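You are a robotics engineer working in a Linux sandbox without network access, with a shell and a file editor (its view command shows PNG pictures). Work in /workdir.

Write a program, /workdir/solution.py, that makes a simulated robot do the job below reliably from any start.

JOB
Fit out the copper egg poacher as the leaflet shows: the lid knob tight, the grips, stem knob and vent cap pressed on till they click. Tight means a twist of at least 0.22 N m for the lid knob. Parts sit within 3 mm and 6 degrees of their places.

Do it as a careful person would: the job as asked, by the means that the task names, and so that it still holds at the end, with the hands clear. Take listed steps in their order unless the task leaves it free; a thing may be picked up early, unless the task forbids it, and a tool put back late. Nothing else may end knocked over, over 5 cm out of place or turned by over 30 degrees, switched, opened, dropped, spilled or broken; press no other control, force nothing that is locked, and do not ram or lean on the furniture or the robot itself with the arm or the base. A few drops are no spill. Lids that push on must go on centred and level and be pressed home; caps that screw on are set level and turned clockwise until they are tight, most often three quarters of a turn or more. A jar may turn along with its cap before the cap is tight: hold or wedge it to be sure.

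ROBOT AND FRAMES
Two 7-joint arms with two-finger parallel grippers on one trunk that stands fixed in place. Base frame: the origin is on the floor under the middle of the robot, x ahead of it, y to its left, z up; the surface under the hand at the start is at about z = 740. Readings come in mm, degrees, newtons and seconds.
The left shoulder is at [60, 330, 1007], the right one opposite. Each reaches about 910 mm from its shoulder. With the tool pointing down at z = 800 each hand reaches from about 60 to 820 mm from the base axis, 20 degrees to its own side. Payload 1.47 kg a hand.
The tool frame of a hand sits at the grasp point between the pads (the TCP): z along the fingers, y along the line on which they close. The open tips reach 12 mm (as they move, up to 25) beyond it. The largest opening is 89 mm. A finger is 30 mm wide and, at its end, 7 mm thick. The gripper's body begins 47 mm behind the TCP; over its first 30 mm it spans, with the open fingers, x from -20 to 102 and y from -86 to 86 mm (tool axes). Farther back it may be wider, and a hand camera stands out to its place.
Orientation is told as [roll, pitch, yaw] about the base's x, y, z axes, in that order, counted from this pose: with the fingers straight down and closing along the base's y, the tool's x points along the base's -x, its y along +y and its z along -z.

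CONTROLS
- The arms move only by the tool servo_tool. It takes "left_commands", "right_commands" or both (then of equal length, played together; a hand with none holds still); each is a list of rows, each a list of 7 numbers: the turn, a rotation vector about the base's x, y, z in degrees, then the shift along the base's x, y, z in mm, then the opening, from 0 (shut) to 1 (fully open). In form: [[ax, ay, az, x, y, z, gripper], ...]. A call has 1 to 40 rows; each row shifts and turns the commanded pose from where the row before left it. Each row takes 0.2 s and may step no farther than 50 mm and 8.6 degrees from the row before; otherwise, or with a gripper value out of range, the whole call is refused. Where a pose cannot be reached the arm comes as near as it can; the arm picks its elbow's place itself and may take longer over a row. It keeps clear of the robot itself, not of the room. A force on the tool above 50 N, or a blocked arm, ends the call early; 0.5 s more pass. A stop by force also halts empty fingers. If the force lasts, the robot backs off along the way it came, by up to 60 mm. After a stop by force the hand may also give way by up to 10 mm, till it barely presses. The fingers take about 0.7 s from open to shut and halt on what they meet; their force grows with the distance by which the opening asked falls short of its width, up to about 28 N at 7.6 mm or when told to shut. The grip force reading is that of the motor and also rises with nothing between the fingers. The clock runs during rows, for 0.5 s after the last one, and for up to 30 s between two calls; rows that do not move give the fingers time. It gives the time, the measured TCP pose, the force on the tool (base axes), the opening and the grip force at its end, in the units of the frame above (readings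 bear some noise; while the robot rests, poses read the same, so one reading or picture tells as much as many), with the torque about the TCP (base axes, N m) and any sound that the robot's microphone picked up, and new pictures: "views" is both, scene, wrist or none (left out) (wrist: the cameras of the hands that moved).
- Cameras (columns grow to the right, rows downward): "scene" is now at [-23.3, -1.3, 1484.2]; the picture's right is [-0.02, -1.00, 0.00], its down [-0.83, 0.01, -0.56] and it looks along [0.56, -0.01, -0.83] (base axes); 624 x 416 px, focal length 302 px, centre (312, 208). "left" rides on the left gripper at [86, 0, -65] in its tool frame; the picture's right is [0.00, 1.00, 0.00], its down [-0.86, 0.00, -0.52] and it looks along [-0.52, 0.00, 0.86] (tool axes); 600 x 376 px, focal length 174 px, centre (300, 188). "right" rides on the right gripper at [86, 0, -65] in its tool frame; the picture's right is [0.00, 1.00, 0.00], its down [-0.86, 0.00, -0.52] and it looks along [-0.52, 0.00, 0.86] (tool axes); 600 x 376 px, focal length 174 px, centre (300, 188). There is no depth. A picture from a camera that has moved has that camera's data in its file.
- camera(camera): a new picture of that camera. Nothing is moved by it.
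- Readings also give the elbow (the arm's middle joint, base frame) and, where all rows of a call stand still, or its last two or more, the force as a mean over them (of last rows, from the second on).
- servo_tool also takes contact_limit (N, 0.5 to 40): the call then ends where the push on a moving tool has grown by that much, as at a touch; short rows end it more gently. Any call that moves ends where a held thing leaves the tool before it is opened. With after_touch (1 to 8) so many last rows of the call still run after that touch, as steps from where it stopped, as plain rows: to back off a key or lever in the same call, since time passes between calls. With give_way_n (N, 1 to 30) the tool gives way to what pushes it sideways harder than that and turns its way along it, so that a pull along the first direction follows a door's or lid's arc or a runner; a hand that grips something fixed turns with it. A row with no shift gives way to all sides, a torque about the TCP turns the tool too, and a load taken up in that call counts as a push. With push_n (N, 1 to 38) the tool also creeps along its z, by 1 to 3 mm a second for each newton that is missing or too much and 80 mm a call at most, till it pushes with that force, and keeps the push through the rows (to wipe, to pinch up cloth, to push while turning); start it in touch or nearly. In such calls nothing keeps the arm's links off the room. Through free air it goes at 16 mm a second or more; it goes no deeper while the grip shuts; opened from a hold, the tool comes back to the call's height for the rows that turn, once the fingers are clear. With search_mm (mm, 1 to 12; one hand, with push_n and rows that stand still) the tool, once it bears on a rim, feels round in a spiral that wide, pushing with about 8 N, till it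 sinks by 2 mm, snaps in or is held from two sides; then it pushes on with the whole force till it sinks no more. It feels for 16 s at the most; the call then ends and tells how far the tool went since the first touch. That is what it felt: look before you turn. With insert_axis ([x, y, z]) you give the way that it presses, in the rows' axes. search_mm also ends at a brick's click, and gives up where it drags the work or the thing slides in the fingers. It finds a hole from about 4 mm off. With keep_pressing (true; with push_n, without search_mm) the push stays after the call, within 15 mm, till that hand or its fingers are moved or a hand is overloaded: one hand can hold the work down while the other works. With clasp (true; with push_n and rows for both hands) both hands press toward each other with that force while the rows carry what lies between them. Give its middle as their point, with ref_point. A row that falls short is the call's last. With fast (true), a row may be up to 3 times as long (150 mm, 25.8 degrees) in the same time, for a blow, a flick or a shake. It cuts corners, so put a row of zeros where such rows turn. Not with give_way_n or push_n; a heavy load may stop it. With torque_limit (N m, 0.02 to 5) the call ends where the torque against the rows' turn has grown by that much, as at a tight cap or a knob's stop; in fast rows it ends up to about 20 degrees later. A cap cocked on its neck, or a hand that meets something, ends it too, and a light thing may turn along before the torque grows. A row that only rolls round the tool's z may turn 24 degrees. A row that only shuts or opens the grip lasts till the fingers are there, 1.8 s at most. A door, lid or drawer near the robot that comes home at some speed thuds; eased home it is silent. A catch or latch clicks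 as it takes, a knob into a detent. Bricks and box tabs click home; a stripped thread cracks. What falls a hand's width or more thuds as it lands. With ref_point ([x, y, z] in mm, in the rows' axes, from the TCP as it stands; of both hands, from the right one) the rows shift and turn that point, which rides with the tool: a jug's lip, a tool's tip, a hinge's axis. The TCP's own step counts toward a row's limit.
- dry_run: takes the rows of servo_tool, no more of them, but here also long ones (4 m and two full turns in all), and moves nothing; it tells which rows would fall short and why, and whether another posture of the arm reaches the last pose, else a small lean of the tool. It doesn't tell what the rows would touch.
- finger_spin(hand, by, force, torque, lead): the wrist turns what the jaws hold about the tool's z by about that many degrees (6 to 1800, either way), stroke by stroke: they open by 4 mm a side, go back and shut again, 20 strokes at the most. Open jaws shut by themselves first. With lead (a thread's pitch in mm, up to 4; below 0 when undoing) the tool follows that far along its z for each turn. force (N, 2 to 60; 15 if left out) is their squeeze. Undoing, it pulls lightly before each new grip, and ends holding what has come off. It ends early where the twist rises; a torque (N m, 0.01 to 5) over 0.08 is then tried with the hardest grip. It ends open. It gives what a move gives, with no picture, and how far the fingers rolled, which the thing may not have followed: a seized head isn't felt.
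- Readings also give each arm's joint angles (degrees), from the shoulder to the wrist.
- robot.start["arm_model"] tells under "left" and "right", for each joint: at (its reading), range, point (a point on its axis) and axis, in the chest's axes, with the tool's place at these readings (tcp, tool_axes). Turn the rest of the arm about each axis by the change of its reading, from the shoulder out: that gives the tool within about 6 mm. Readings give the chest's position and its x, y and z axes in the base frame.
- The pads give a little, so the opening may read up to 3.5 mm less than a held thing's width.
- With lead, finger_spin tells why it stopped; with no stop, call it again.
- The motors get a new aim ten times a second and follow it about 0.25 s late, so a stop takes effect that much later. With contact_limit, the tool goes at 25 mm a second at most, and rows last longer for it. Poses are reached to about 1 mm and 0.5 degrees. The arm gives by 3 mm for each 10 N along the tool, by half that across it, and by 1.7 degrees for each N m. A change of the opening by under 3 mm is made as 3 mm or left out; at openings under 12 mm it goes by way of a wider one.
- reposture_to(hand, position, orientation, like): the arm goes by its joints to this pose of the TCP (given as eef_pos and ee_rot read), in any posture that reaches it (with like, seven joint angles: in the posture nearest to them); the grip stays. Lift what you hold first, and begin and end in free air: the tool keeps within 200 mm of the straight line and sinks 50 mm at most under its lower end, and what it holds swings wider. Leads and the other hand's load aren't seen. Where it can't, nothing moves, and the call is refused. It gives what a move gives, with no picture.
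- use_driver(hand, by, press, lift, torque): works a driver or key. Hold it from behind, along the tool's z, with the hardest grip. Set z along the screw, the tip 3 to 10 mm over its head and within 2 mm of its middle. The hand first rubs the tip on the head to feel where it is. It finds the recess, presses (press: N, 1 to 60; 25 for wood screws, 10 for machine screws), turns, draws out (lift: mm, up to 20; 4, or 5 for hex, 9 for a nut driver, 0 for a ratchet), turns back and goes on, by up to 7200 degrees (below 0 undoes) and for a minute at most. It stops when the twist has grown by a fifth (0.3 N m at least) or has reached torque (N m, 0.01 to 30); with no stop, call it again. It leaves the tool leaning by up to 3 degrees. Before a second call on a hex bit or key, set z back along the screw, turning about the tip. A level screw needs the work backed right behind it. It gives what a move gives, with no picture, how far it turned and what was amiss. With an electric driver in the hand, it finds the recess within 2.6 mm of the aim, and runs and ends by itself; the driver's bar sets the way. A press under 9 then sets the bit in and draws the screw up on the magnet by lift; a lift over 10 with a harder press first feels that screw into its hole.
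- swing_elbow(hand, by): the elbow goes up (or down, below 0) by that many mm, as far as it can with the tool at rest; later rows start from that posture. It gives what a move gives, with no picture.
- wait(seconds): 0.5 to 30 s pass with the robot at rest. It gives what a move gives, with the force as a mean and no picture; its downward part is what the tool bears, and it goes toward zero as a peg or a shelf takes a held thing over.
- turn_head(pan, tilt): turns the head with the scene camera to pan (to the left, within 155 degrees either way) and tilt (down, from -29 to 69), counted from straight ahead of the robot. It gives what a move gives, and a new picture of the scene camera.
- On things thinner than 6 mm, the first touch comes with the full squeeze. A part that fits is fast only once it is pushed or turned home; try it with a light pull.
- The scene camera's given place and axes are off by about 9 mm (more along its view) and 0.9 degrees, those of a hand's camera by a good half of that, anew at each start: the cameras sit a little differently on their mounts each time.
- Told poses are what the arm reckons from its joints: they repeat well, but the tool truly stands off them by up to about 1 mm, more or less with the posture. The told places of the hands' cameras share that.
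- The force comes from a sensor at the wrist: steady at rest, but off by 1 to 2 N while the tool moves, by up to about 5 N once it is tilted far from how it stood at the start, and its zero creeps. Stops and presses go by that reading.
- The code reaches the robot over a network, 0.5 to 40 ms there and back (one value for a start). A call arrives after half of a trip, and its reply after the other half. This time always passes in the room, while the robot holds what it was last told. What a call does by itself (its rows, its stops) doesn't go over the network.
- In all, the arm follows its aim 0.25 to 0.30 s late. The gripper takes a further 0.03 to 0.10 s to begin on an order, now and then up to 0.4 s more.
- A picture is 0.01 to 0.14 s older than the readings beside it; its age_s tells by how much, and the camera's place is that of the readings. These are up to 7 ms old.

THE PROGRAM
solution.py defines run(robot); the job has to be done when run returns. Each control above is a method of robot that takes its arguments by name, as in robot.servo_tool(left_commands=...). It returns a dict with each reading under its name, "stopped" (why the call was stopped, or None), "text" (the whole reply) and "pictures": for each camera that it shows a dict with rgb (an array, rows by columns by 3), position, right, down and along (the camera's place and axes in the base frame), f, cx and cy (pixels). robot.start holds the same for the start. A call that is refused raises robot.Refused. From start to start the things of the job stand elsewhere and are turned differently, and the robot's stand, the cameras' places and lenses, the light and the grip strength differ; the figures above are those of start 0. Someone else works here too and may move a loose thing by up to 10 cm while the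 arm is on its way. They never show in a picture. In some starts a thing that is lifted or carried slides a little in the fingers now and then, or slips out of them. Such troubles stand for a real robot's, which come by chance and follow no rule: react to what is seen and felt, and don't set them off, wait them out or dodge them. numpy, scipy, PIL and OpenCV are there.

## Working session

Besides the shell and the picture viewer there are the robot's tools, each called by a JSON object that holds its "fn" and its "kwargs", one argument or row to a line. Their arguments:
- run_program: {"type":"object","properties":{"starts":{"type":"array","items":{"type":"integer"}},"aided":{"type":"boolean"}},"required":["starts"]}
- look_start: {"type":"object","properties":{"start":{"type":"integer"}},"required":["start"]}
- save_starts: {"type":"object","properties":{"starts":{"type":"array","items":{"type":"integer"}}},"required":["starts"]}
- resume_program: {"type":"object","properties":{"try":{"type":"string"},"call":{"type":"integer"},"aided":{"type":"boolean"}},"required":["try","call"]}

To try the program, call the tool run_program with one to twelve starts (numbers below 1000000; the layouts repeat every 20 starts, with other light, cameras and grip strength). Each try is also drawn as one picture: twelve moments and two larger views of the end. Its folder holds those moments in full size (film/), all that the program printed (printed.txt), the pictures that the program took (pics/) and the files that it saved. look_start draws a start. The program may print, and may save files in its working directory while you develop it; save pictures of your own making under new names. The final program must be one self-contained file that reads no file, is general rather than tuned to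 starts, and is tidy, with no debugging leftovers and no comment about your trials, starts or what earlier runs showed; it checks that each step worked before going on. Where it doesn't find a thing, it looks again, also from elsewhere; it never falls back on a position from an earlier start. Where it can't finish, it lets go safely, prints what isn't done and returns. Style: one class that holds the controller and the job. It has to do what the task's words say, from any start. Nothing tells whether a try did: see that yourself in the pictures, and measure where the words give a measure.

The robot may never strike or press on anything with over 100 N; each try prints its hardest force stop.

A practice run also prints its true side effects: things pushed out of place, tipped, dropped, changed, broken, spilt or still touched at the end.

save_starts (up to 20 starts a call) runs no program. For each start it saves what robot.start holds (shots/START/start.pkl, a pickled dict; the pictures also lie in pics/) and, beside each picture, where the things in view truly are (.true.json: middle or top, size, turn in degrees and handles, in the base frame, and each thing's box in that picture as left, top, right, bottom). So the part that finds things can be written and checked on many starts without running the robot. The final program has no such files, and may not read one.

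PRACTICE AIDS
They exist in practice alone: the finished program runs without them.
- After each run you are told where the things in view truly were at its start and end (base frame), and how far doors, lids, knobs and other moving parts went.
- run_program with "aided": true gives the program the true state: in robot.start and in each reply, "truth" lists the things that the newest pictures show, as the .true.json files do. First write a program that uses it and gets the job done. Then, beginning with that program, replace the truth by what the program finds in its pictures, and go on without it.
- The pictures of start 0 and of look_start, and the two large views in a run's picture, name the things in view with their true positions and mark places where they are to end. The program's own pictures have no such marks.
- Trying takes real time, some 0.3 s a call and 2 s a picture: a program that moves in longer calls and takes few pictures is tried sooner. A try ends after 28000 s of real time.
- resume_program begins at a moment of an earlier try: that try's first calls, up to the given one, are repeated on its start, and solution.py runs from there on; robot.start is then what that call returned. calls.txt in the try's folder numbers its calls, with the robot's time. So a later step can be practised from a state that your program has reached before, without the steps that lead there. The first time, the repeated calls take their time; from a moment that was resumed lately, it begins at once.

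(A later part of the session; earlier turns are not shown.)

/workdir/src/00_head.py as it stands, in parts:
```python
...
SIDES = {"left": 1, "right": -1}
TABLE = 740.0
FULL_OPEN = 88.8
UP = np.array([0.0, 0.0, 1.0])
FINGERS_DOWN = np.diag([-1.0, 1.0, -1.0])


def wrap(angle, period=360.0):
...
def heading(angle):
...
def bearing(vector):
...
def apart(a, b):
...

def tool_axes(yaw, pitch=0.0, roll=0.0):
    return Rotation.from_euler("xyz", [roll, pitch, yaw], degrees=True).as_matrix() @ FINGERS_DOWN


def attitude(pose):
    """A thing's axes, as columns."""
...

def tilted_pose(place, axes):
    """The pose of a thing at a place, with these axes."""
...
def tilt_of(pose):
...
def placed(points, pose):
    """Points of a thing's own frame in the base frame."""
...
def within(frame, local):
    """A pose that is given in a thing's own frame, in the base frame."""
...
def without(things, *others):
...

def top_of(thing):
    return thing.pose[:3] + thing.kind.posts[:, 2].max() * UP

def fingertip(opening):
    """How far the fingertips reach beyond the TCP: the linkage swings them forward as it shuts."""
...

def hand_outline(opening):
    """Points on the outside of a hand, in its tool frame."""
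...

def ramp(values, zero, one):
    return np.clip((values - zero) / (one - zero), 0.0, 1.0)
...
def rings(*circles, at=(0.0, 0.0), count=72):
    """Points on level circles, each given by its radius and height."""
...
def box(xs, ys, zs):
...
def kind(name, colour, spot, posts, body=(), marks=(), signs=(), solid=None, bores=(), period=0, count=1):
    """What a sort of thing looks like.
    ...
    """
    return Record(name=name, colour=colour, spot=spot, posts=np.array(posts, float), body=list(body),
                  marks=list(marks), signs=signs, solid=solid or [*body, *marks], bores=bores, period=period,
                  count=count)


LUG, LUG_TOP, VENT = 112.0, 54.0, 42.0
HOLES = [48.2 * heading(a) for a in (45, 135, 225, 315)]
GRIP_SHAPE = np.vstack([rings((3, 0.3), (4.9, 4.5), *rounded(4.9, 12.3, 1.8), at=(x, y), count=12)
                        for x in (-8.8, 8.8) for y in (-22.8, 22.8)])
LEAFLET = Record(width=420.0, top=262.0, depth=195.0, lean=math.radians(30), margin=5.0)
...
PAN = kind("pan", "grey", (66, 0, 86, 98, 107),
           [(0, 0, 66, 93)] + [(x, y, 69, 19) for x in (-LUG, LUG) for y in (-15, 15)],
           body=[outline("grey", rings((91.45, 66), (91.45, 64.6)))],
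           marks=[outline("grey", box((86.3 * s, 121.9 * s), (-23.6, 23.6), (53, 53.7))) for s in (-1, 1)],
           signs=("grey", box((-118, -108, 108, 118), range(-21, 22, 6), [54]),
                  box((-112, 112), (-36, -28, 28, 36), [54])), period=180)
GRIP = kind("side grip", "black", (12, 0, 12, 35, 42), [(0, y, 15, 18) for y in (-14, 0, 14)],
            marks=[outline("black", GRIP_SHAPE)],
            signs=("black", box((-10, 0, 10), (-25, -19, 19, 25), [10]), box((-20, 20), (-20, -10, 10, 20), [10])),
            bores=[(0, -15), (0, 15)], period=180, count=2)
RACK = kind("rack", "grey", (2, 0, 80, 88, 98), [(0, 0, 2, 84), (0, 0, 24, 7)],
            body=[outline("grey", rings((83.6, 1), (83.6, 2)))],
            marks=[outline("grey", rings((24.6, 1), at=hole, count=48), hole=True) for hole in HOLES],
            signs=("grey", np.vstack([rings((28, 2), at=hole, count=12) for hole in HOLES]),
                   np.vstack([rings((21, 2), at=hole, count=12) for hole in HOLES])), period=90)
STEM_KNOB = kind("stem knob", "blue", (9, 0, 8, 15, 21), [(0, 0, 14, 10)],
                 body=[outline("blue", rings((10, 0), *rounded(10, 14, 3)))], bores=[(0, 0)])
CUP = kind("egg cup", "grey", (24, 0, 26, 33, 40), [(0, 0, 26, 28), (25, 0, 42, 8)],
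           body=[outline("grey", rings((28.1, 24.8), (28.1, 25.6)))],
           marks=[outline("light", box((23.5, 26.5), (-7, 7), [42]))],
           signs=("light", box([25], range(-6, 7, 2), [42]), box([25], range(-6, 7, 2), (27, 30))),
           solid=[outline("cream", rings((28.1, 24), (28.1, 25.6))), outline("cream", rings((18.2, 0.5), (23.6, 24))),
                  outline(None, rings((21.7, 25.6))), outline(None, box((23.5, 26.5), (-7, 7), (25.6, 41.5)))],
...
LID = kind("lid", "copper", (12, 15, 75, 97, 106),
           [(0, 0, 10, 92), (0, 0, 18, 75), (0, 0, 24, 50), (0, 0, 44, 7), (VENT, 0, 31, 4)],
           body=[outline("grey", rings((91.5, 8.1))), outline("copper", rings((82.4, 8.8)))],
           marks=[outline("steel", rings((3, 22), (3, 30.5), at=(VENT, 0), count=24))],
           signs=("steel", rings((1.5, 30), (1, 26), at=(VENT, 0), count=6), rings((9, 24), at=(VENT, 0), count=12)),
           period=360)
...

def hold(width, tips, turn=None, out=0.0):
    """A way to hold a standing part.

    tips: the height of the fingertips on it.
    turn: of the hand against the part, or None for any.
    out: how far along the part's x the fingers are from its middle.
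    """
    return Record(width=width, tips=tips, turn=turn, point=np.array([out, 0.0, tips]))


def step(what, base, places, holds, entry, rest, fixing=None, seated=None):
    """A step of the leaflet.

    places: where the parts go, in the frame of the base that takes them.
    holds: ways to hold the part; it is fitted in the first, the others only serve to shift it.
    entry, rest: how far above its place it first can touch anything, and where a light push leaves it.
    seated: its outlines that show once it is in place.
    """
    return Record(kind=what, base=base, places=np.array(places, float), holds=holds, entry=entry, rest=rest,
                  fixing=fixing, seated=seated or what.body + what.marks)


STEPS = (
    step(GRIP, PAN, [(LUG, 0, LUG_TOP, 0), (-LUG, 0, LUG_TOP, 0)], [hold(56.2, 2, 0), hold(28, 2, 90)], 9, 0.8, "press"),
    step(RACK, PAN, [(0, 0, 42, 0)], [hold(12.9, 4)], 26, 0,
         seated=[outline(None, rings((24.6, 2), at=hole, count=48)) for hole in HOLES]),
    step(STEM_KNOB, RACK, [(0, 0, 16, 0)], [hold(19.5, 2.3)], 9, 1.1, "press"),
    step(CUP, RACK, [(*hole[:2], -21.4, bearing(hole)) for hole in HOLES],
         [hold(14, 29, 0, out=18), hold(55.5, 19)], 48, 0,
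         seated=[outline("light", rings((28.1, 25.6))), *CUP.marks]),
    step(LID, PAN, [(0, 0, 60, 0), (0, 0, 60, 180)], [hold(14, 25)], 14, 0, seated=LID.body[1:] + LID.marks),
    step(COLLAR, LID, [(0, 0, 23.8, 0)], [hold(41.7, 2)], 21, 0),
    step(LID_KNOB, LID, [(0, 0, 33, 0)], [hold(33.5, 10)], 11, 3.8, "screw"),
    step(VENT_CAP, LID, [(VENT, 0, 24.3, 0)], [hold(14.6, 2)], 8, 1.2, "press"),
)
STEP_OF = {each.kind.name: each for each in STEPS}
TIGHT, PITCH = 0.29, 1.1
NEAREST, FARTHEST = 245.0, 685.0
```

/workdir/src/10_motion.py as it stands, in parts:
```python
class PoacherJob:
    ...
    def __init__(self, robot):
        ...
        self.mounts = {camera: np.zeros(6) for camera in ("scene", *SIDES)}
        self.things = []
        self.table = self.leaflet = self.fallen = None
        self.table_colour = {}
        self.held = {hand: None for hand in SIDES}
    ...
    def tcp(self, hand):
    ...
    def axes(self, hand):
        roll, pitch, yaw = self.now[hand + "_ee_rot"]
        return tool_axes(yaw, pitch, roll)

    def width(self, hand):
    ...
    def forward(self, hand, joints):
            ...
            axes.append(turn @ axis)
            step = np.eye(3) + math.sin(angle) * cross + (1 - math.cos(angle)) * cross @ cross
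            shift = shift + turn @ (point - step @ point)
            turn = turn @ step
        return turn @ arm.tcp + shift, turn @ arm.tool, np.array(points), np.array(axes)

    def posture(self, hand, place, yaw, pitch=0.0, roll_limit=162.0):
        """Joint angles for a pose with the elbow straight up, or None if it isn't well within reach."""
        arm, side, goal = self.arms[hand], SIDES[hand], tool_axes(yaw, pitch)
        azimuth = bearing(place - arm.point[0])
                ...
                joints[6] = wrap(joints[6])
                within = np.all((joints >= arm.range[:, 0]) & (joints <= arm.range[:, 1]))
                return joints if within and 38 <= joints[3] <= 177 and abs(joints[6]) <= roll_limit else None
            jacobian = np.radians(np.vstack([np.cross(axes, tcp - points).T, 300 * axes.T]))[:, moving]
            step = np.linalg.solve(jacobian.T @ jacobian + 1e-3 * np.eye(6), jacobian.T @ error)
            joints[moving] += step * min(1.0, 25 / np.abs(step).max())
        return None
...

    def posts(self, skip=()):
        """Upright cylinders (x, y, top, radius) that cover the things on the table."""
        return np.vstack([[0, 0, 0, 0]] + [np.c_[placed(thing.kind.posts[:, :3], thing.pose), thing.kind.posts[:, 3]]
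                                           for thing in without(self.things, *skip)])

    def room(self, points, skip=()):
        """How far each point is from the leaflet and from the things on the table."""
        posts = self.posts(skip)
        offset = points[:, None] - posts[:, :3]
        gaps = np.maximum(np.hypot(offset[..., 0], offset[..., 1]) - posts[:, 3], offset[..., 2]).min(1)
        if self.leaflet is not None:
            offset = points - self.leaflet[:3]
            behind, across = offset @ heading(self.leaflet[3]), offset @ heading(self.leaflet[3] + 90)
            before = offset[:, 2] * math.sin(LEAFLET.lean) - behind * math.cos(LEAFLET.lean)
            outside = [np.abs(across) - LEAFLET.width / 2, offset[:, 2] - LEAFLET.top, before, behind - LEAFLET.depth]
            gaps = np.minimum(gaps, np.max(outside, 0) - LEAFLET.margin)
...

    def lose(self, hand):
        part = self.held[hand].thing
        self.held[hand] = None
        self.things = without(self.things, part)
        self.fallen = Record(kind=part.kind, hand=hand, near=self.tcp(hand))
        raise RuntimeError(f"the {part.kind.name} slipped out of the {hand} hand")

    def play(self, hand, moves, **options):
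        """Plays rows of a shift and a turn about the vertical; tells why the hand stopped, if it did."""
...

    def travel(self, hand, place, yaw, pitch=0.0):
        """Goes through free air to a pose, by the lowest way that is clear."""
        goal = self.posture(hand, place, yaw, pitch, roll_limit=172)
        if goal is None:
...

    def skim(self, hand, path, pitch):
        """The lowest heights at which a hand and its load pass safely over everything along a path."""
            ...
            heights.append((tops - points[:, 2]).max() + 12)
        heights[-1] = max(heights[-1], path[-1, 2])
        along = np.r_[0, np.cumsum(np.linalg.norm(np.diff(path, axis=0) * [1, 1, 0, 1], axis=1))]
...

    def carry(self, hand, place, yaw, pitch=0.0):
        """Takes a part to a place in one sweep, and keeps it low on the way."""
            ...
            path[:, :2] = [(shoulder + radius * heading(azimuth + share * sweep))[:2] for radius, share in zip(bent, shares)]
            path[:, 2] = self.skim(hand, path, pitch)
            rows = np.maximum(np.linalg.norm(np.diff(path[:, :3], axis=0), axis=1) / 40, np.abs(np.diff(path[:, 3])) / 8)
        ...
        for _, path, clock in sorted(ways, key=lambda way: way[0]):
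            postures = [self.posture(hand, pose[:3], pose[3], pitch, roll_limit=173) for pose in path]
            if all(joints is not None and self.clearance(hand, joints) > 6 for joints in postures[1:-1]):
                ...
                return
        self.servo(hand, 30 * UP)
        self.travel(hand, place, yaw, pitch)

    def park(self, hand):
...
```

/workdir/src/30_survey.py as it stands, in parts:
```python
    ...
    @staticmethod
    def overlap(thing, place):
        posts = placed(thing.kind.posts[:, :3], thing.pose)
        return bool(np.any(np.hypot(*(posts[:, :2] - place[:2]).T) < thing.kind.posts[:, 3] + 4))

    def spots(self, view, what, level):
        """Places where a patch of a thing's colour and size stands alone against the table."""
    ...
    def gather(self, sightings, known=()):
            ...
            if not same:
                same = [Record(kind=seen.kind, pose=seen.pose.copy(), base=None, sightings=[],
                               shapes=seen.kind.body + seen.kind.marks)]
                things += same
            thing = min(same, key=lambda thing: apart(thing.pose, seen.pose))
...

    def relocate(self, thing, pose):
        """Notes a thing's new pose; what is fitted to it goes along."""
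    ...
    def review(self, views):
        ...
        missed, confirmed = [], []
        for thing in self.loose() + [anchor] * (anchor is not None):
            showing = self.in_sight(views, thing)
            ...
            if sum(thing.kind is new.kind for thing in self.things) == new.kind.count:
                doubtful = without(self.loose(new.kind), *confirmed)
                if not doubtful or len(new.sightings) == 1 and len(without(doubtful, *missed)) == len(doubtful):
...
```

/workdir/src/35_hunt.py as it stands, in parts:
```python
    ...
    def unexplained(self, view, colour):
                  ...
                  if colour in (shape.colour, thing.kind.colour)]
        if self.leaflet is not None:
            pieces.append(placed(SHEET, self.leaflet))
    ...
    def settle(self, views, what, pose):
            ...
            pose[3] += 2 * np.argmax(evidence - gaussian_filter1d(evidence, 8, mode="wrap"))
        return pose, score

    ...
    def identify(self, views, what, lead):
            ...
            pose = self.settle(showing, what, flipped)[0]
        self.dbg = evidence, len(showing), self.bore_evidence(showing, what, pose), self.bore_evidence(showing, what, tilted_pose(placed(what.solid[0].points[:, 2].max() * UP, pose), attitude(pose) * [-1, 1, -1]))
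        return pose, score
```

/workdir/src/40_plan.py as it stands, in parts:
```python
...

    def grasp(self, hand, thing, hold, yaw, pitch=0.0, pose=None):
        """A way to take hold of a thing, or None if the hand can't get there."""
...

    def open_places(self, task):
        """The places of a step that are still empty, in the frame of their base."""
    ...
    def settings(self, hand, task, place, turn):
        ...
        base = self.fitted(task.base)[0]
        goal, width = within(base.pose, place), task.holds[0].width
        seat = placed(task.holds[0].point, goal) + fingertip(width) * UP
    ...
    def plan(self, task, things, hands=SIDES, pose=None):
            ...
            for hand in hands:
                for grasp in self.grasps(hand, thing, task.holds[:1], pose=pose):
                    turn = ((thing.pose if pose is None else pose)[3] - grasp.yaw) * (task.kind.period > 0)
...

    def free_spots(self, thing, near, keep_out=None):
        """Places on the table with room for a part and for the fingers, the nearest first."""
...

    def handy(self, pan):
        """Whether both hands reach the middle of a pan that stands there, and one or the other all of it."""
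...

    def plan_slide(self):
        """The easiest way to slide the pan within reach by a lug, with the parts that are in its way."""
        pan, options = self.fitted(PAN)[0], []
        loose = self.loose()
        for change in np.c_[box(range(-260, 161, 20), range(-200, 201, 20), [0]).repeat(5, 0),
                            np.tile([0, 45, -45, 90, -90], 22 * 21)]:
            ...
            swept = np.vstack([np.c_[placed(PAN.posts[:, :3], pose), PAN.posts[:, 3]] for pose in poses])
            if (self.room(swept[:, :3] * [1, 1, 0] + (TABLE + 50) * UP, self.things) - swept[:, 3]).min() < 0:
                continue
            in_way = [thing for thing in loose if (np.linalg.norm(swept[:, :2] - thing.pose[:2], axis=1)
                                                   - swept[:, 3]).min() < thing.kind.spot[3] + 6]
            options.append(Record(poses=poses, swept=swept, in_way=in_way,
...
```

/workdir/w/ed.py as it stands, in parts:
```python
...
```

```bash
cd /workdir && cat > w/e1.py <<'EOF'
exec(open('w/ed.py').read())
HU='35_hunt.py'
cut(HU,"        self.dbg =","        return pose, score","")
# ---- head
cut(H,"def tool_axes(","def attitude(",'''def tool_axes(yaw, lean=PLUMB):
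    """The axes of a hand that leans: by a pitch about the line on which it closes, and by a slope of that line."""
    return Rotation.from_euler("yxz", [*lean, yaw], degrees=True).as_matrix() @ FINGERS_DOWN


''')
sub(H,"FINGERS_DOWN = np.diag([-1.0, 1.0, -1.0])\n","FINGERS_DOWN = np.diag([-1.0, 1.0, -1.0])\nPLUMB = (0.0, 0.0)\n")
cut(H,"def top_of(","def fingertip(",'''def standing(thing):
    return len(thing.pose) == 4


def posts_of(thing):
    """Upright cylinders (x, y, top, radius) that cover a thing, however it lies."""
    posts, axis = thing.kind.posts, attitude(thing.pose)[:, 2]
    middles, halves, radii = placed(posts[:, :3] * [1, 1, 0.5], thing.pose), posts[:, 2] / 2, posts[:, 3]
    slant = math.hypot(*axis[:2])
    return np.c_[middles[:, :2], middles[:, 2] + halves * abs(axis[2]) + radii * slant, radii + halves * slant]


def gaps_to(posts, points):
    """How far each point is from each upright cylinder."""
    offset = points[..., None, :] - posts[:, :3]
    return np.maximum(np.hypot(offset[..., 0], offset[..., 1]) - posts[:, 3], offset[..., 2])


def middle_of(thing):
    return placed(thing.kind.spot[0] * UP, thing.pose)


def top_of(thing):
    return np.r_[thing.pose[:2], posts_of(thing)[:, 2].max()]


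''')
cut(H,"def hand_outline(","def ramp(",'''def hand_outline(opening, spacing=30.0):
    """Points on the outside of a hand, in its tool frame."""
    def span(low, high):
        return np.linspace(low, high, math.ceil((high - low) / spacing) + 1)

    finger = [(0, 0), (0, 7), (7, 7), (15, 7), (16, 13), (23, 13), (30, 13), (38, 21), (47, 31), (56, 41), (75, 41)]
    fingers = [(x, side * (opening / 2 + out), fingertip(opening) - back)
               for side in (-1, 1) for back, out in finger for x in span(-16, 16)]
    return np.vstack([fingers, box(span(-20, 102), span(-46, 46), [-47]), box((-42, 30, 106), (-50, 0, 50), (-80, -130)),
                      rings((50, -190), (50, -260), count=8)])


def held_as(grasp, tcp):
    """How a part sits in the fingers that shut on it there, in the tool's frame."""
    thing, tool, posts = grasp.thing, tool_axes(grasp.yaw, grasp.lean), grasp.thing.kind.posts
    offset, axes = (thing.pose[:3] - tcp) @ tool * [1, 0, 1], tool.T @ attitude(thing.pose)
    hull = np.vstack([rings((radius, 0), (radius, top), at=(x, y), count=24) for x, y, top, radius in posts])
    return Record(thing=thing, grasp=grasp, width=grasp.width, offset=offset, axes=axes, clicked=False,
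                  outline=offset + hull @ axes.T, discs=np.c_[offset + posts[:, :3] * [1, 1, 0] @ axes.T, posts[:, 3]])


def righting(up):
    """The pitch that best rights a part whose axis points this way in the hand, and the tilt that is left."""
    if abs(up[1]) > 0.2:
        return 0.0, 150.0
    needed = math.degrees(math.atan2(up[0], -up[2]))
    pitch = float(np.clip(needed, -34, 60))
    return pitch, abs(needed - pitch)


''')
sub(H,'''                  marks=list(marks), signs=signs, solid=solid or [*body, *marks], bores=bores, period=period,
                  count=count)
''','''                  marks=list(marks), signs=signs, solid=solid, bores=bores, period=period, count=count,
                  points=np.vstack([shape.points for shape in solid]))
''')
sub(H,'''    return Record(name=name, colour=colour, spot=spot''','''    solid = solid or [*body, *marks]
    return Record(name=name, colour=colour, spot=spot''')
sub(H,"LUG, LUG_TOP, VENT = 112.0, 54.0, 42.0\n","LUG, LUG_TOP, VENT = 112.0, 54.0, 42.0\nPAN_BORE, PAN_FLOOR = 84.0, 4.0\n")
cut(H,"def hold(","STEP_OF =",'''def hold(width, tips, turn=None, out=0.0):
    """The way to hold a part while it is fitted.

    tips: the height of the fingertips on it.
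    turn: of the hand against the part, or None for any.
    out: how far along the part's x the fingers are from its middle.
    """
    return Record(width=width, turn=turn, point=np.array([out, 0.0, tips]))


def pinch(width, height, span, across=None, out=0.0):
    """A place where a part can be pinched however it lies.

    span: how far the faces that the fingers meet reach up and down from that height.
    across: the axis of the part along which the fingers shut, or None for any square to its z.
    """
    return Record(width=width, span=span, across=across, point=np.array([out, 0.0, height]))


def step(what, base, places, held, pinches, entry, rest, fixing=None, seated=None):
    """A step of the leaflet.

    places: where the parts go, in the frame of the base that takes them.
    entry, rest: how far above its place a part first can touch anything, and where a light push leaves it.
    seated: its outlines that show once it is in place.
    """
    return Record(kind=what, base=base, places=np.array(places, float), hold=held, pinches=pinches, entry=entry,
                  rest=rest, fixing=fixing, seated=seated or what.body + what.marks)


STEPS = (
    step(GRIP, PAN, [(LUG, 0, LUG_TOP, 0), (-LUG, 0, LUG_TOP, 0)], hold(56.2, 2, turn=0),
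         [pinch(56.2, 6.5, 5, across=1), pinch(28, 6.5, 5, across=0)], 9, 0.8, "press"),
    step(RACK, PAN, [(0, 0, 42, 0)], hold(12.9, 4), [pinch(12.9, 8.5, 6)], 26, 0,
         seated=[outline(None, rings((24.6, 2), at=hole, count=48)) for hole in HOLES]),
    step(STEM_KNOB, RACK, [(0, 0, 16, 0)], hold(19.5, 2.3), [pinch(19.5, 6.8, 4.5)], 9, 1.1, "press"),
    step(CUP, RACK, [(*hole[:2], -21.4, bearing(hole)) for hole in HOLES], hold(14, 29, turn=0, out=18),
         [pinch(55.5, 25.2, 0), pinch(14, 35, 6, across=1, out=25)], 48, 0,
         seated=[outline("light", rings((28.1, 25.6))), *CUP.marks]),
    step(LID, PAN, [(0, 0, 60, 0), (0, 0, 60, 180)], hold(14, 25), [pinch(14, 30.5, 5)], 14, 0,
         seated=LID.body[1:] + LID.marks),
    step(COLLAR, LID, [(0, 0, 23.8, 0)], hold(41.7, 2), [pinch(41.7, 6.5, 2)], 21, 0),
    step(LID_KNOB, LID, [(0, 0, 33, 0)], hold(33.5, 10), [pinch(33.5, 19, 4)], 11, 3.8, "screw"),
    step(VENT_CAP, LID, [(VENT, 0, 24.3, 0)], hold(14.6, 2), [pinch(14.6, 6.8, 4.5)], 8, 1.2, "press"),
)
''')
sub(H,'''        self.things = []
        self.table = self.leaflet = self.fallen = None
''','''        self.things, self.lost, self.suspects = [], [], []
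        self.table = self.leaflet = None
        self.chance, self.setbacks = np.random.default_rng(0), 0
''')
# ---- motion
sub(M,'''        roll, pitch, yaw = self.now[hand + "_ee_rot"]
        return tool_axes(yaw, pitch, roll)
''','''        return Rotation.from_euler("xyz", self.now[hand + "_ee_rot"], degrees=True).as_matrix() @ FINGERS_DOWN
''')
sub(M,"def posture(self, hand, place, yaw, pitch=0.0, roll_limit=162.0):","def posture(self, hand, place, yaw, lean=PLUMB, roll_limit=162.0):")
sub(M,"SIDES[hand], tool_axes(yaw, pitch)","SIDES[hand], tool_axes(yaw, lean)")
sub(M,'''                within = np.all((joints >= arm.range[:, 0]) & (joints <= arm.range[:, 1]))
                return joints if within and 38 <= joints[3] <= 177 and abs(joints[6]) <= roll_limit else None
''','''                allowed = np.all((joints >= arm.range[:, 0]) & (joints <= arm.range[:, 1]))
                easy = 38 <= joints[3] <= 177 and abs(joints[6]) <= roll_limit and (lean is PLUMB or abs(joints[5]) > 12)
                return joints if allowed and easy else None
''')
sub(M,'''            step = np.linalg.solve(jacobian.T @ jacobian + 1e-3 * np.eye(6), jacobian.T @ error)
            joints[moving] += step * min(1.0, 25 / np.abs(step).max())''','''            change = np.linalg.solve(jacobian.T @ jacobian + 1e-3 * np.eye(6), jacobian.T @ error)
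            joints[moving] += change * min(1.0, 25 / np.abs(change).max())''')
sub(M,'''            step = np.eye(3) + math.sin(angle) * cross + (1 - math.cos(angle)) * cross @ cross
            shift = shift + turn @ (point - step @ point)
            turn = turn @ step
''','''            bend = np.eye(3) + math.sin(angle) * cross + (1 - math.cos(angle)) * cross @ cross
            shift = shift + turn @ (point - bend @ point)
            turn = turn @ bend
''')
cut(M,"    def posts(self","        if self.leaflet is not None:",'''    def posts(self, skip=()):
        """Upright cylinders (x, y, top, radius) that cover the things on the table, and what may be one."""
        return np.vstack([[0, 0, 0, 0], *map(posts_of, without(self.things, *skip)), *self.suspects])

    def room(self, points, skip=()):
        """How far each point is from the leaflet and from the things on the table."""
        pans = without(self.fitted(PAN), *skip)
        gaps = gaps_to(self.posts([*skip, *pans]), points).min(-1)
        for pan in pans:
            outside, inward = gaps_to(posts_of(pan), points), points - pan.pose[:3]
            hollow = np.minimum(PAN_BORE - np.hypot(inward[..., 0], inward[..., 1]), inward[..., 2] - PAN_FLOOR)
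            gaps = np.minimum(gaps, np.minimum(np.maximum(outside[..., 0], hollow), outside[..., 1:].min(-1)))
''')
sub(M,"before = offset[:, 2] * math.sin","before = offset[..., 2] * math.sin")
sub(M,"offset[:, 2] - LEAFLET.top, before","offset[..., 2] - LEAFLET.top, before")
cut(M,"    def lose(","    def play(",'''    def lose(self, hand):
        load, self.held[hand] = self.held[hand], None
        self.forget(load.thing, self.tcp(hand))
        self.set_opening(hand, load.width + 12)
        self.servo(hand, 40 * UP)
        raise RuntimeError(f"the {load.thing.kind.name} slipped out of the {hand} hand")

''')
sub(M,"def travel(self, hand, place, yaw, pitch=0.0):","def travel(self, hand, place, yaw, lean=PLUMB):")
sub(M,"self.posture(hand, place, yaw, pitch, roll_limit=172)","self.posture(hand, place, yaw, lean, roll_limit=172)",0)
cut(M,"    def skim(","        heights[-1] =",'''    def skim(self, hand, path, lean):
        """The lowest heights at which a hand and its load pass safely over everything along a path."""
        load = self.held[hand]
        shape = np.vstack([np.pad(np.vstack([hand_outline(load.width), load.outline]), ((0, 0), (0, 1))), load.discs])
        posts, heights = self.posts([load.thing]), []
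        for pose in path:
            points = shape[:, :3] @ tool_axes(pose[3], lean).T
            gaps = np.linalg.norm(points[:, None, :2] + pose[:2] - posts[:, :2], axis=2) - shape[:, 3:] - posts[:, 3]
            tops = np.where(gaps < 20, posts[:, 2], TABLE).max(1)
            heights.append((tops - points[:, 2]).max() + 12)
''')
sub(M,"def carry(self, hand, place, yaw, pitch=0.0):","def carry(self, hand, place, yaw, lean=PLUMB):")
sub(M,"self.skim(hand, path, pitch)","self.skim(hand, path, lean)")
sub(M,"pose[3], pitch, roll_limit=173)","pose[3], lean, roll_limit=173)")
sub(M,'''        self.servo(hand, 30 * UP)
        self.travel(hand, place, yaw, pitch)
''','''        self.hoist(hand, place, yaw, lean)

    def hoist(self, hand, place, yaw, lean):
        """Lifts a part clear of everything around it, and takes it to a pose."""
        grasp = self.held[hand].grasp
        height = self.skim(hand, np.r_[self.tcp(hand), grasp.yaw][None], grasp.lean)[0]
        if self.servo(hand, (height + 15 - self.tcp(hand)[2]) * UP, stride=8):
            raise RuntimeError(f"the {hand} arm was stopped: {self.now['stopped']}")
        self.travel(hand, place, yaw, lean)
''')
# ---- survey
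cut(S,"    def overlap(","    def spots(",'''    def overlap(thing, place):
        posts = posts_of(thing)
        return bool(np.any(np.hypot(*(posts[:, :2] - place[:2]).T) < posts[:, 3] + 4))

''')
sub(S,'''    def relocate(self, thing, pose):''','''    def forget(self, thing, near):
        """Strikes a part off the layout; it is to be looked for near a place."""
        self.things = without(self.things, thing)
        self.lost.append(Record(kind=thing.kind, near=near))

    def relocate(self, thing, pose):''')
sub(S,"for thing in self.loose() + [anchor] * (anchor is not None):","for thing in [*filter(standing, self.loose()), *[anchor] * (anchor is not None)]:")
sub(S,'''                same = [Record(kind=seen.kind, pose=seen.pose.copy(), base=None, sightings=[],
                               shapes=seen.kind.body + seen.kind.marks)]
''','''                same = [loose_thing(seen.kind, seen.pose.copy())]
''')
sub(H,"def standing(thing):",'''def loose_thing(what, pose):
    return Record(kind=what, pose=pose, base=None, sightings=[], shapes=what.body + what.marks)


def standing(thing):''')
sub(S,"doubtful = without(self.loose(new.kind), *confirmed)","doubtful = without(filter(standing, self.loose(new.kind)), *confirmed)")
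# ---- hunt
s=open('src/'+HU).read()
open('src/'+HU,'w').write(s.rstrip('\n')+'''

    def nearest_hand(self, place):
        """The hand that has a place most nearly in the middle of its reach."""
        return min(SIDES, key=lambda hand: abs(apart(place, self.arms[hand].point[0]) - (NEAREST + FARTHEST) / 2))

    def look_about(self, target, count):
        hand = self.nearest_hand(target)
        self.make_way_for(hand)
        self.set_opening(hand, FULL_OPEN)
        return self.look(hand, target, 50.0 * self.setbacks, count)

    def follow_up(self, what, leads):
        """Looks closely at places where a part may lie, until it is found; tells whether it was."""
        size = what.spot[2]
        self.suspects = [np.r_[lead[:2], lead[2] + 0.7 * size, size + 10] for lead in leads]
        try:
            for lead in leads:
                pose, score = self.identify(self.look_about(lead[:3] + 0.7 * size * UP, 6), what, lead[:3])
                if score > 0.52:
                    upright = tilt_of(pose) < 7 and abs(pose[2] - TABLE) < 3.5
                    self.things.append(loose_thing(what, np.r_[pose[:2], TABLE, pose[3]] if upright else pose))
                    return True
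            return False
        finally:
            self.suspects = []

    def seek(self, what, near):
        """Looks for a part that may lie any way up: round a place, and then all over the table."""
        if sum(thing.kind is what for thing in self.things) == what.count:
            return
        pan = self.fitted(PAN)[0]
        over_pan = near is not None and apart(near, pan.pose) < 130
        if near is not None:
            leads = self.leads(self.look_about(np.r_[near[:2], TABLE + 90], 4), what)
            if self.follow_up(what, leads[:2] + [pan.pose[:3] + 55 * UP] * (over_pan and what is RACK) + leads[2:]):
                return
        if over_pan and what is STEM_KNOB and self.fitted(RACK):
            self.take_out(self.fitted(RACK)[0])
            self.lost.insert(0, Record(kind=what, near=pan.pose))
            return
        for hand in sorted(SIDES, key=lambda hand: apart(pan.pose if near is None else near, self.arms[hand].point[0])):
            self.make_way_for(hand)
            self.set_opening(hand, FULL_OPEN)
            if self.follow_up(what, self.leads(self.tour(hand, pan.pose[:2]), what)):
                return
        raise RuntimeError(f"the {what.name} is nowhere to be seen")

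''')
# ---- plan
cut(P,"    def grasp(","    def open_places(",'''    def grasp(self, hand, thing, yaw, pose):
        """The way to take hold of a standing part in order to fit it, or None if the hand can't get there."""
        held = STEP_OF[thing.kind.name].hold
        place = placed(held.point, pose) + fingertip(held.width) * UP
        over = place + (thing.kind.posts[:, 2].max() - held.point[2] + 12) * UP
        joints = self.posture(hand, place, yaw)
        if joints is None or self.posture(hand, over, yaw) is None:
            return None
        skip = [thing] + (self.assembly() if thing.base is not None else [])
        for spare in (14, 7):
            gap = self.clearance(hand, joints, held.width + spare, skip)
            if gap > 3:
                return Record(hand=hand, thing=thing, width=held.width, slack=3, yaw=yaw, lean=PLUMB, place=place,
                              over=over, opening=held.width + spare, roll=joints[6],
                              cost=abs(joints[6]) / 60 - min(gap, 20) - spare + apart(place, self.arms[hand].point[0]) / 50)
        return None

    def grasps(self, hand, thing, pose):
        turn = STEP_OF[thing.kind.name].hold.turn
        if apart(pose, self.arms[hand].point[0]) > 760:
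            return []
        yaws = range(0, 360, 30) if turn is None else pose[3] + turn + np.array([0, 180])
        return list(filter(None, (self.grasp(hand, thing, yaw, pose) for yaw in yaws)))

''')
sub(P,"task.holds[0]","task.hold",0)
sub(P,"self.grasps(hand, thing, task.holds[:1], pose=pose)","self.grasps(hand, thing, thing.pose if pose is None else pose)")
cut(P,"    def free_spots(","    def handy(",'''    def closing_lines(self, thing):
        """Lines on which the fingers could shut on a part, each with its pinch, its width and a cost.

        A small part may also be gripped anyhow, merely to get it out into the open.
        """
        axes, pinches, lines = attitude(thing.pose), STEP_OF[thing.kind.name].pinches, []
        turns = np.arange(0, 360, 15 if tilt_of(thing.pose) > 20 else 30)
        around = Rotation.from_rotvec(np.radians(turns)[:, None] * axes[:, 2]).apply(heading(bearing(axes[:, 2]) + 90))
        for each in pinches:
            ways = around if each.across is None else [axes[:, each.across], -axes[:, each.across]]
            doubt = self.chance.uniform(0, 25 * self.setbacks)
            lines += [(way, each, each.width, doubt) for way in ways if abs(way[2]) < 0.65]
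        if thing.kind.spot[2] < 20 and 20 < tilt_of(thing.pose) < 160:
            lines += [(heading(turn), pinches[0], np.ptp(thing.kind.points @ (heading(turn) @ axes)), 150) for turn in turns]
        return lines

    def pinches(self, thing):
        """Ways for the fingers to get round a part however it lies; those that right it best come first."""
        axes, found = attitude(thing.pose), []
        solid, pads = placed(thing.kind.points, thing.pose), box((0, -10, 10), [0], (9, 6, 4.5, 2.5, 1))
        for (way, each, width, cost), pitch in itertools.product(self.closing_lines(thing), range(-45, 46, 15)):
            yaw, lean = bearing(way) - 90, (pitch, math.degrees(math.asin(way[2])))
            tool = tool_axes(yaw, lean)
            release, left = righting(axes[:, 2] @ tool)
            depths = pads[:, 2] + each.span * abs(axes[:, 2] @ tool[:, 2])
            places = placed(each.point, thing.pose) - (pads * [1, 0, -1] + fingertip(width) * UP) @ tool.T
            down = -tool_axes(0, (release, 0))[2]
            drop = (hand_outline(width) @ down).max() + 1 - ((solid - places[:, None]) @ tool @ down).max(1)
            costs = (cost + max(left - 12, 0) + 5 * np.maximum(drop, 0) + 0.4 * abs(pitch) + 0.8 * abs(lean[1])
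                     + 0.4 * np.abs(pads[:, 0]) - 3 * np.minimum(depths, 9) + 1000 * (depths < 4.4))
            for spare in (14, 7):
                shape = hand_outline(width + spare, 9)
                points = places[:, None] + (shape + (fingertip(width) - fingertip(width + spare)) * UP) @ tool.T
                local = (points - thing.pose[:3]) @ axes
                own = np.maximum(gaps_to(thing.kind.posts, local).min(-1), -local[..., 2]).min(1)
                margins = 0.05 * (fingertip(width) - shape[:, 2])
                fit = (own > 0.4) & (costs < 800) & ((points[..., 2] - margins).min(1) > TABLE + 1.4)
                if not fit.any():
                    continue
                gaps = (self.room(points[fit], [thing]) - margins).min(1)
                total = np.where(gaps > 1.2, costs[fit] - 2 * np.minimum(gaps, 10) - 1.5 * spare, np.inf)
                if np.isfinite(total.min()):
                    place = places[fit][total.argmin()]
                    found.append(Record(thing=thing, width=width, slack=3 if left < 150 else 8, yaw=yaw, lean=lean,
                                        place=place, over=place - max(35, width / 2 + 22) * tool[:, 2],
                                        opening=width + spare, cost=total.min()))
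        return sorted(found, key=lambda grasp: grasp.cost)

    def gets_there(self, hand, grasp):
        """Whether an arm can go down the line of a grasp."""
        postures = [self.posture(hand, place, grasp.yaw, grasp.lean) for place in np.linspace(grasp.place, grasp.over, 3)]
        return (all(joints is not None and self.clearance(hand, joints, grasp.opening, [grasp.thing]) > 1
                    for joints in postures) and np.abs(postures[0] - postures[-1]).max() < 40)

    def free_spots(self, thing, near, wish, keep_out):
        """Places on the table with room for a part and for the fingers, the nearest and roomiest first."""
        radius = thing.kind.spot[3]
        spots = box(range(200, 760, 15), range(-520, 521, 15), [TABLE])
        spots = spots[self.on_table(spots, radius + wish - 20)]
        gaps = self.room(spots, [thing]) - radius
        if keep_out is not None:
            gaps = np.minimum(gaps, gaps_to(keep_out, spots).min(1) - radius)
        cost = np.linalg.norm(spots[:, :2] - near[:2], axis=1) - 6 * np.minimum(gaps, wish)
        return spots[gaps > 6][np.argsort(cost[gaps > 6])]

    def landing(self, hand, load, keep_out=None, onward=True):
        """A way to set down a part, as upright as can be, on a free spot; with onward, it can be fitted from there."""
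        thing, task = load.thing, STEP_OF[load.thing.kind.name]
        pitch, left = righting(load.axes[:, 2])
        lean = PLUMB if abs(pitch) < 0.5 else (pitch, 0.0)
        lowest = np.vstack([load.offset + thing.kind.points @ load.axes.T, hand_outline(load.width)]) @ tool_axes(0, lean)[2]
        middle = load.offset + thing.kind.spot[0] * load.axes[:, 2]
        spots = self.free_spots(thing, thing.pose, 45 if left < 1 else 90, keep_out)
        handy = self.within_reach(hand, spots)
        if onward:
            goals = [within(self.fitted(task.base)[0].pose, place) for place in self.open_places(task)]
            handy &= np.any([self.within_reach(each, spots) & self.within_reach(each, goals).any() for each in SIDES], 0)
        tried = []
        for spot in spots[handy]:
            if len(tried) == 12:
                break
            if any(apart(spot, other) < 40 for other in tried):
                continue
            tried.append(spot)
            for yaw in load.grasp.yaw + np.array([0, 45, -45, 90, -90, 135, -135, 180]):
                tool = tool_axes(yaw, lean)
                place = spot - tool @ middle * [1, 1, 0] - lowest.min() * UP
                there = Record(hand=hand, thing=thing, yaw=yaw, lean=lean, place=place, over=place + 40 * UP,
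                               opening=load.width + 14, pose=tilted_pose(place + tool @ load.offset, tool @ load.axes))
                if left < 1:
                    there.pose = np.r_[spot, there.pose[3]]
                if self.gets_there(hand, there) and (left >= 1 or not onward or self.plan(task, [thing], pose=there.pose)):
                    return there
        return None

    def plan_shift(self, things, hands=SIDES, keep_out=None, onward=True):
        """A way to shift one of these parts to a better spot: a grasp and a landing, or None."""
        tries = 0
        for grasp in sorted((grasp for thing in things for grasp in self.pinches(thing)), key=lambda grasp: grasp.cost):
            for hand in sorted(hands, key=lambda hand: hand != self.nearest_hand(grasp.place)):
                if tries < 16 and apart(grasp.place, self.arms[hand].point[0]) < 850 and self.gets_there(hand, grasp):
                    grasp.hand, tries = hand, tries + 1
                    landing = self.landing(hand, held_as(grasp, grasp.place), keep_out, onward)
                    if landing is not None:
                        return grasp, landing
        return None

''')
sub(P,'''    def plan_slide(self):
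        """The easiest way to slide the pan within reach by a lug, with the parts that are in its way."""
        pan, options = self.fitted(PAN)[0], []
        loose = self.loose()
''','''    def plan_slide(self, away_from=None):
        """The easiest way to slide the pan by a lug to a handy place, with the parts that are in its way."""
        pan, options = self.fitted(PAN)[0], []
        loose = without(self.loose(), away_from)
''')
sub(P,'''            if (self.room(swept''','''            if away_from is not None:
                distances = [apart(pose, middle_of(away_from)) for pose in poses]
                ends = gaps_to(swept[-len(PAN.posts):], middle_of(away_from) * [1, 1, 0])
                if min(distances) < distances[0] or ends.min() < away_from.kind.spot[3] + 40:
                    continue
            if (self.room(swept''')
sub(P,"(np.linalg.norm(swept[:, :2] - thing.pose[:2], axis=1)\n                                                   - swept[:, 3]).min() < thing.kind.spot[3] + 6]",
      "gaps_to(swept, thing.pose[:3]).min() < thing.kind.spot[3] + 6]")
EOF
python3 w/e1.py && echo ok
```

```text
Traceback (most recent call last):
  File "/workdir/w/e1.py", line 124, in <module>
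    sub(H,'''        self.things = []
    ~~~^^^^^^^^^^^^^^^^^^^^^^^^^^^^^^
  File "<string>", line 2, in sub
AssertionError: ('src/00_head.py', '        self.things = []\n        self.table = self.leaflet = self.fallen = None\n')
```

```bash
cd /workdir && cp old/src_b/* src/ && python3 - <<'EOF'
s=open('w/e1.py').read()
s=s.replace("sub(H,'''        self.things = []","sub(M,'''        self.things = []")
open('w/e1.py','w').write(s)
EOF
python3 w/e1.py && echo ok
```

```text
ok
```

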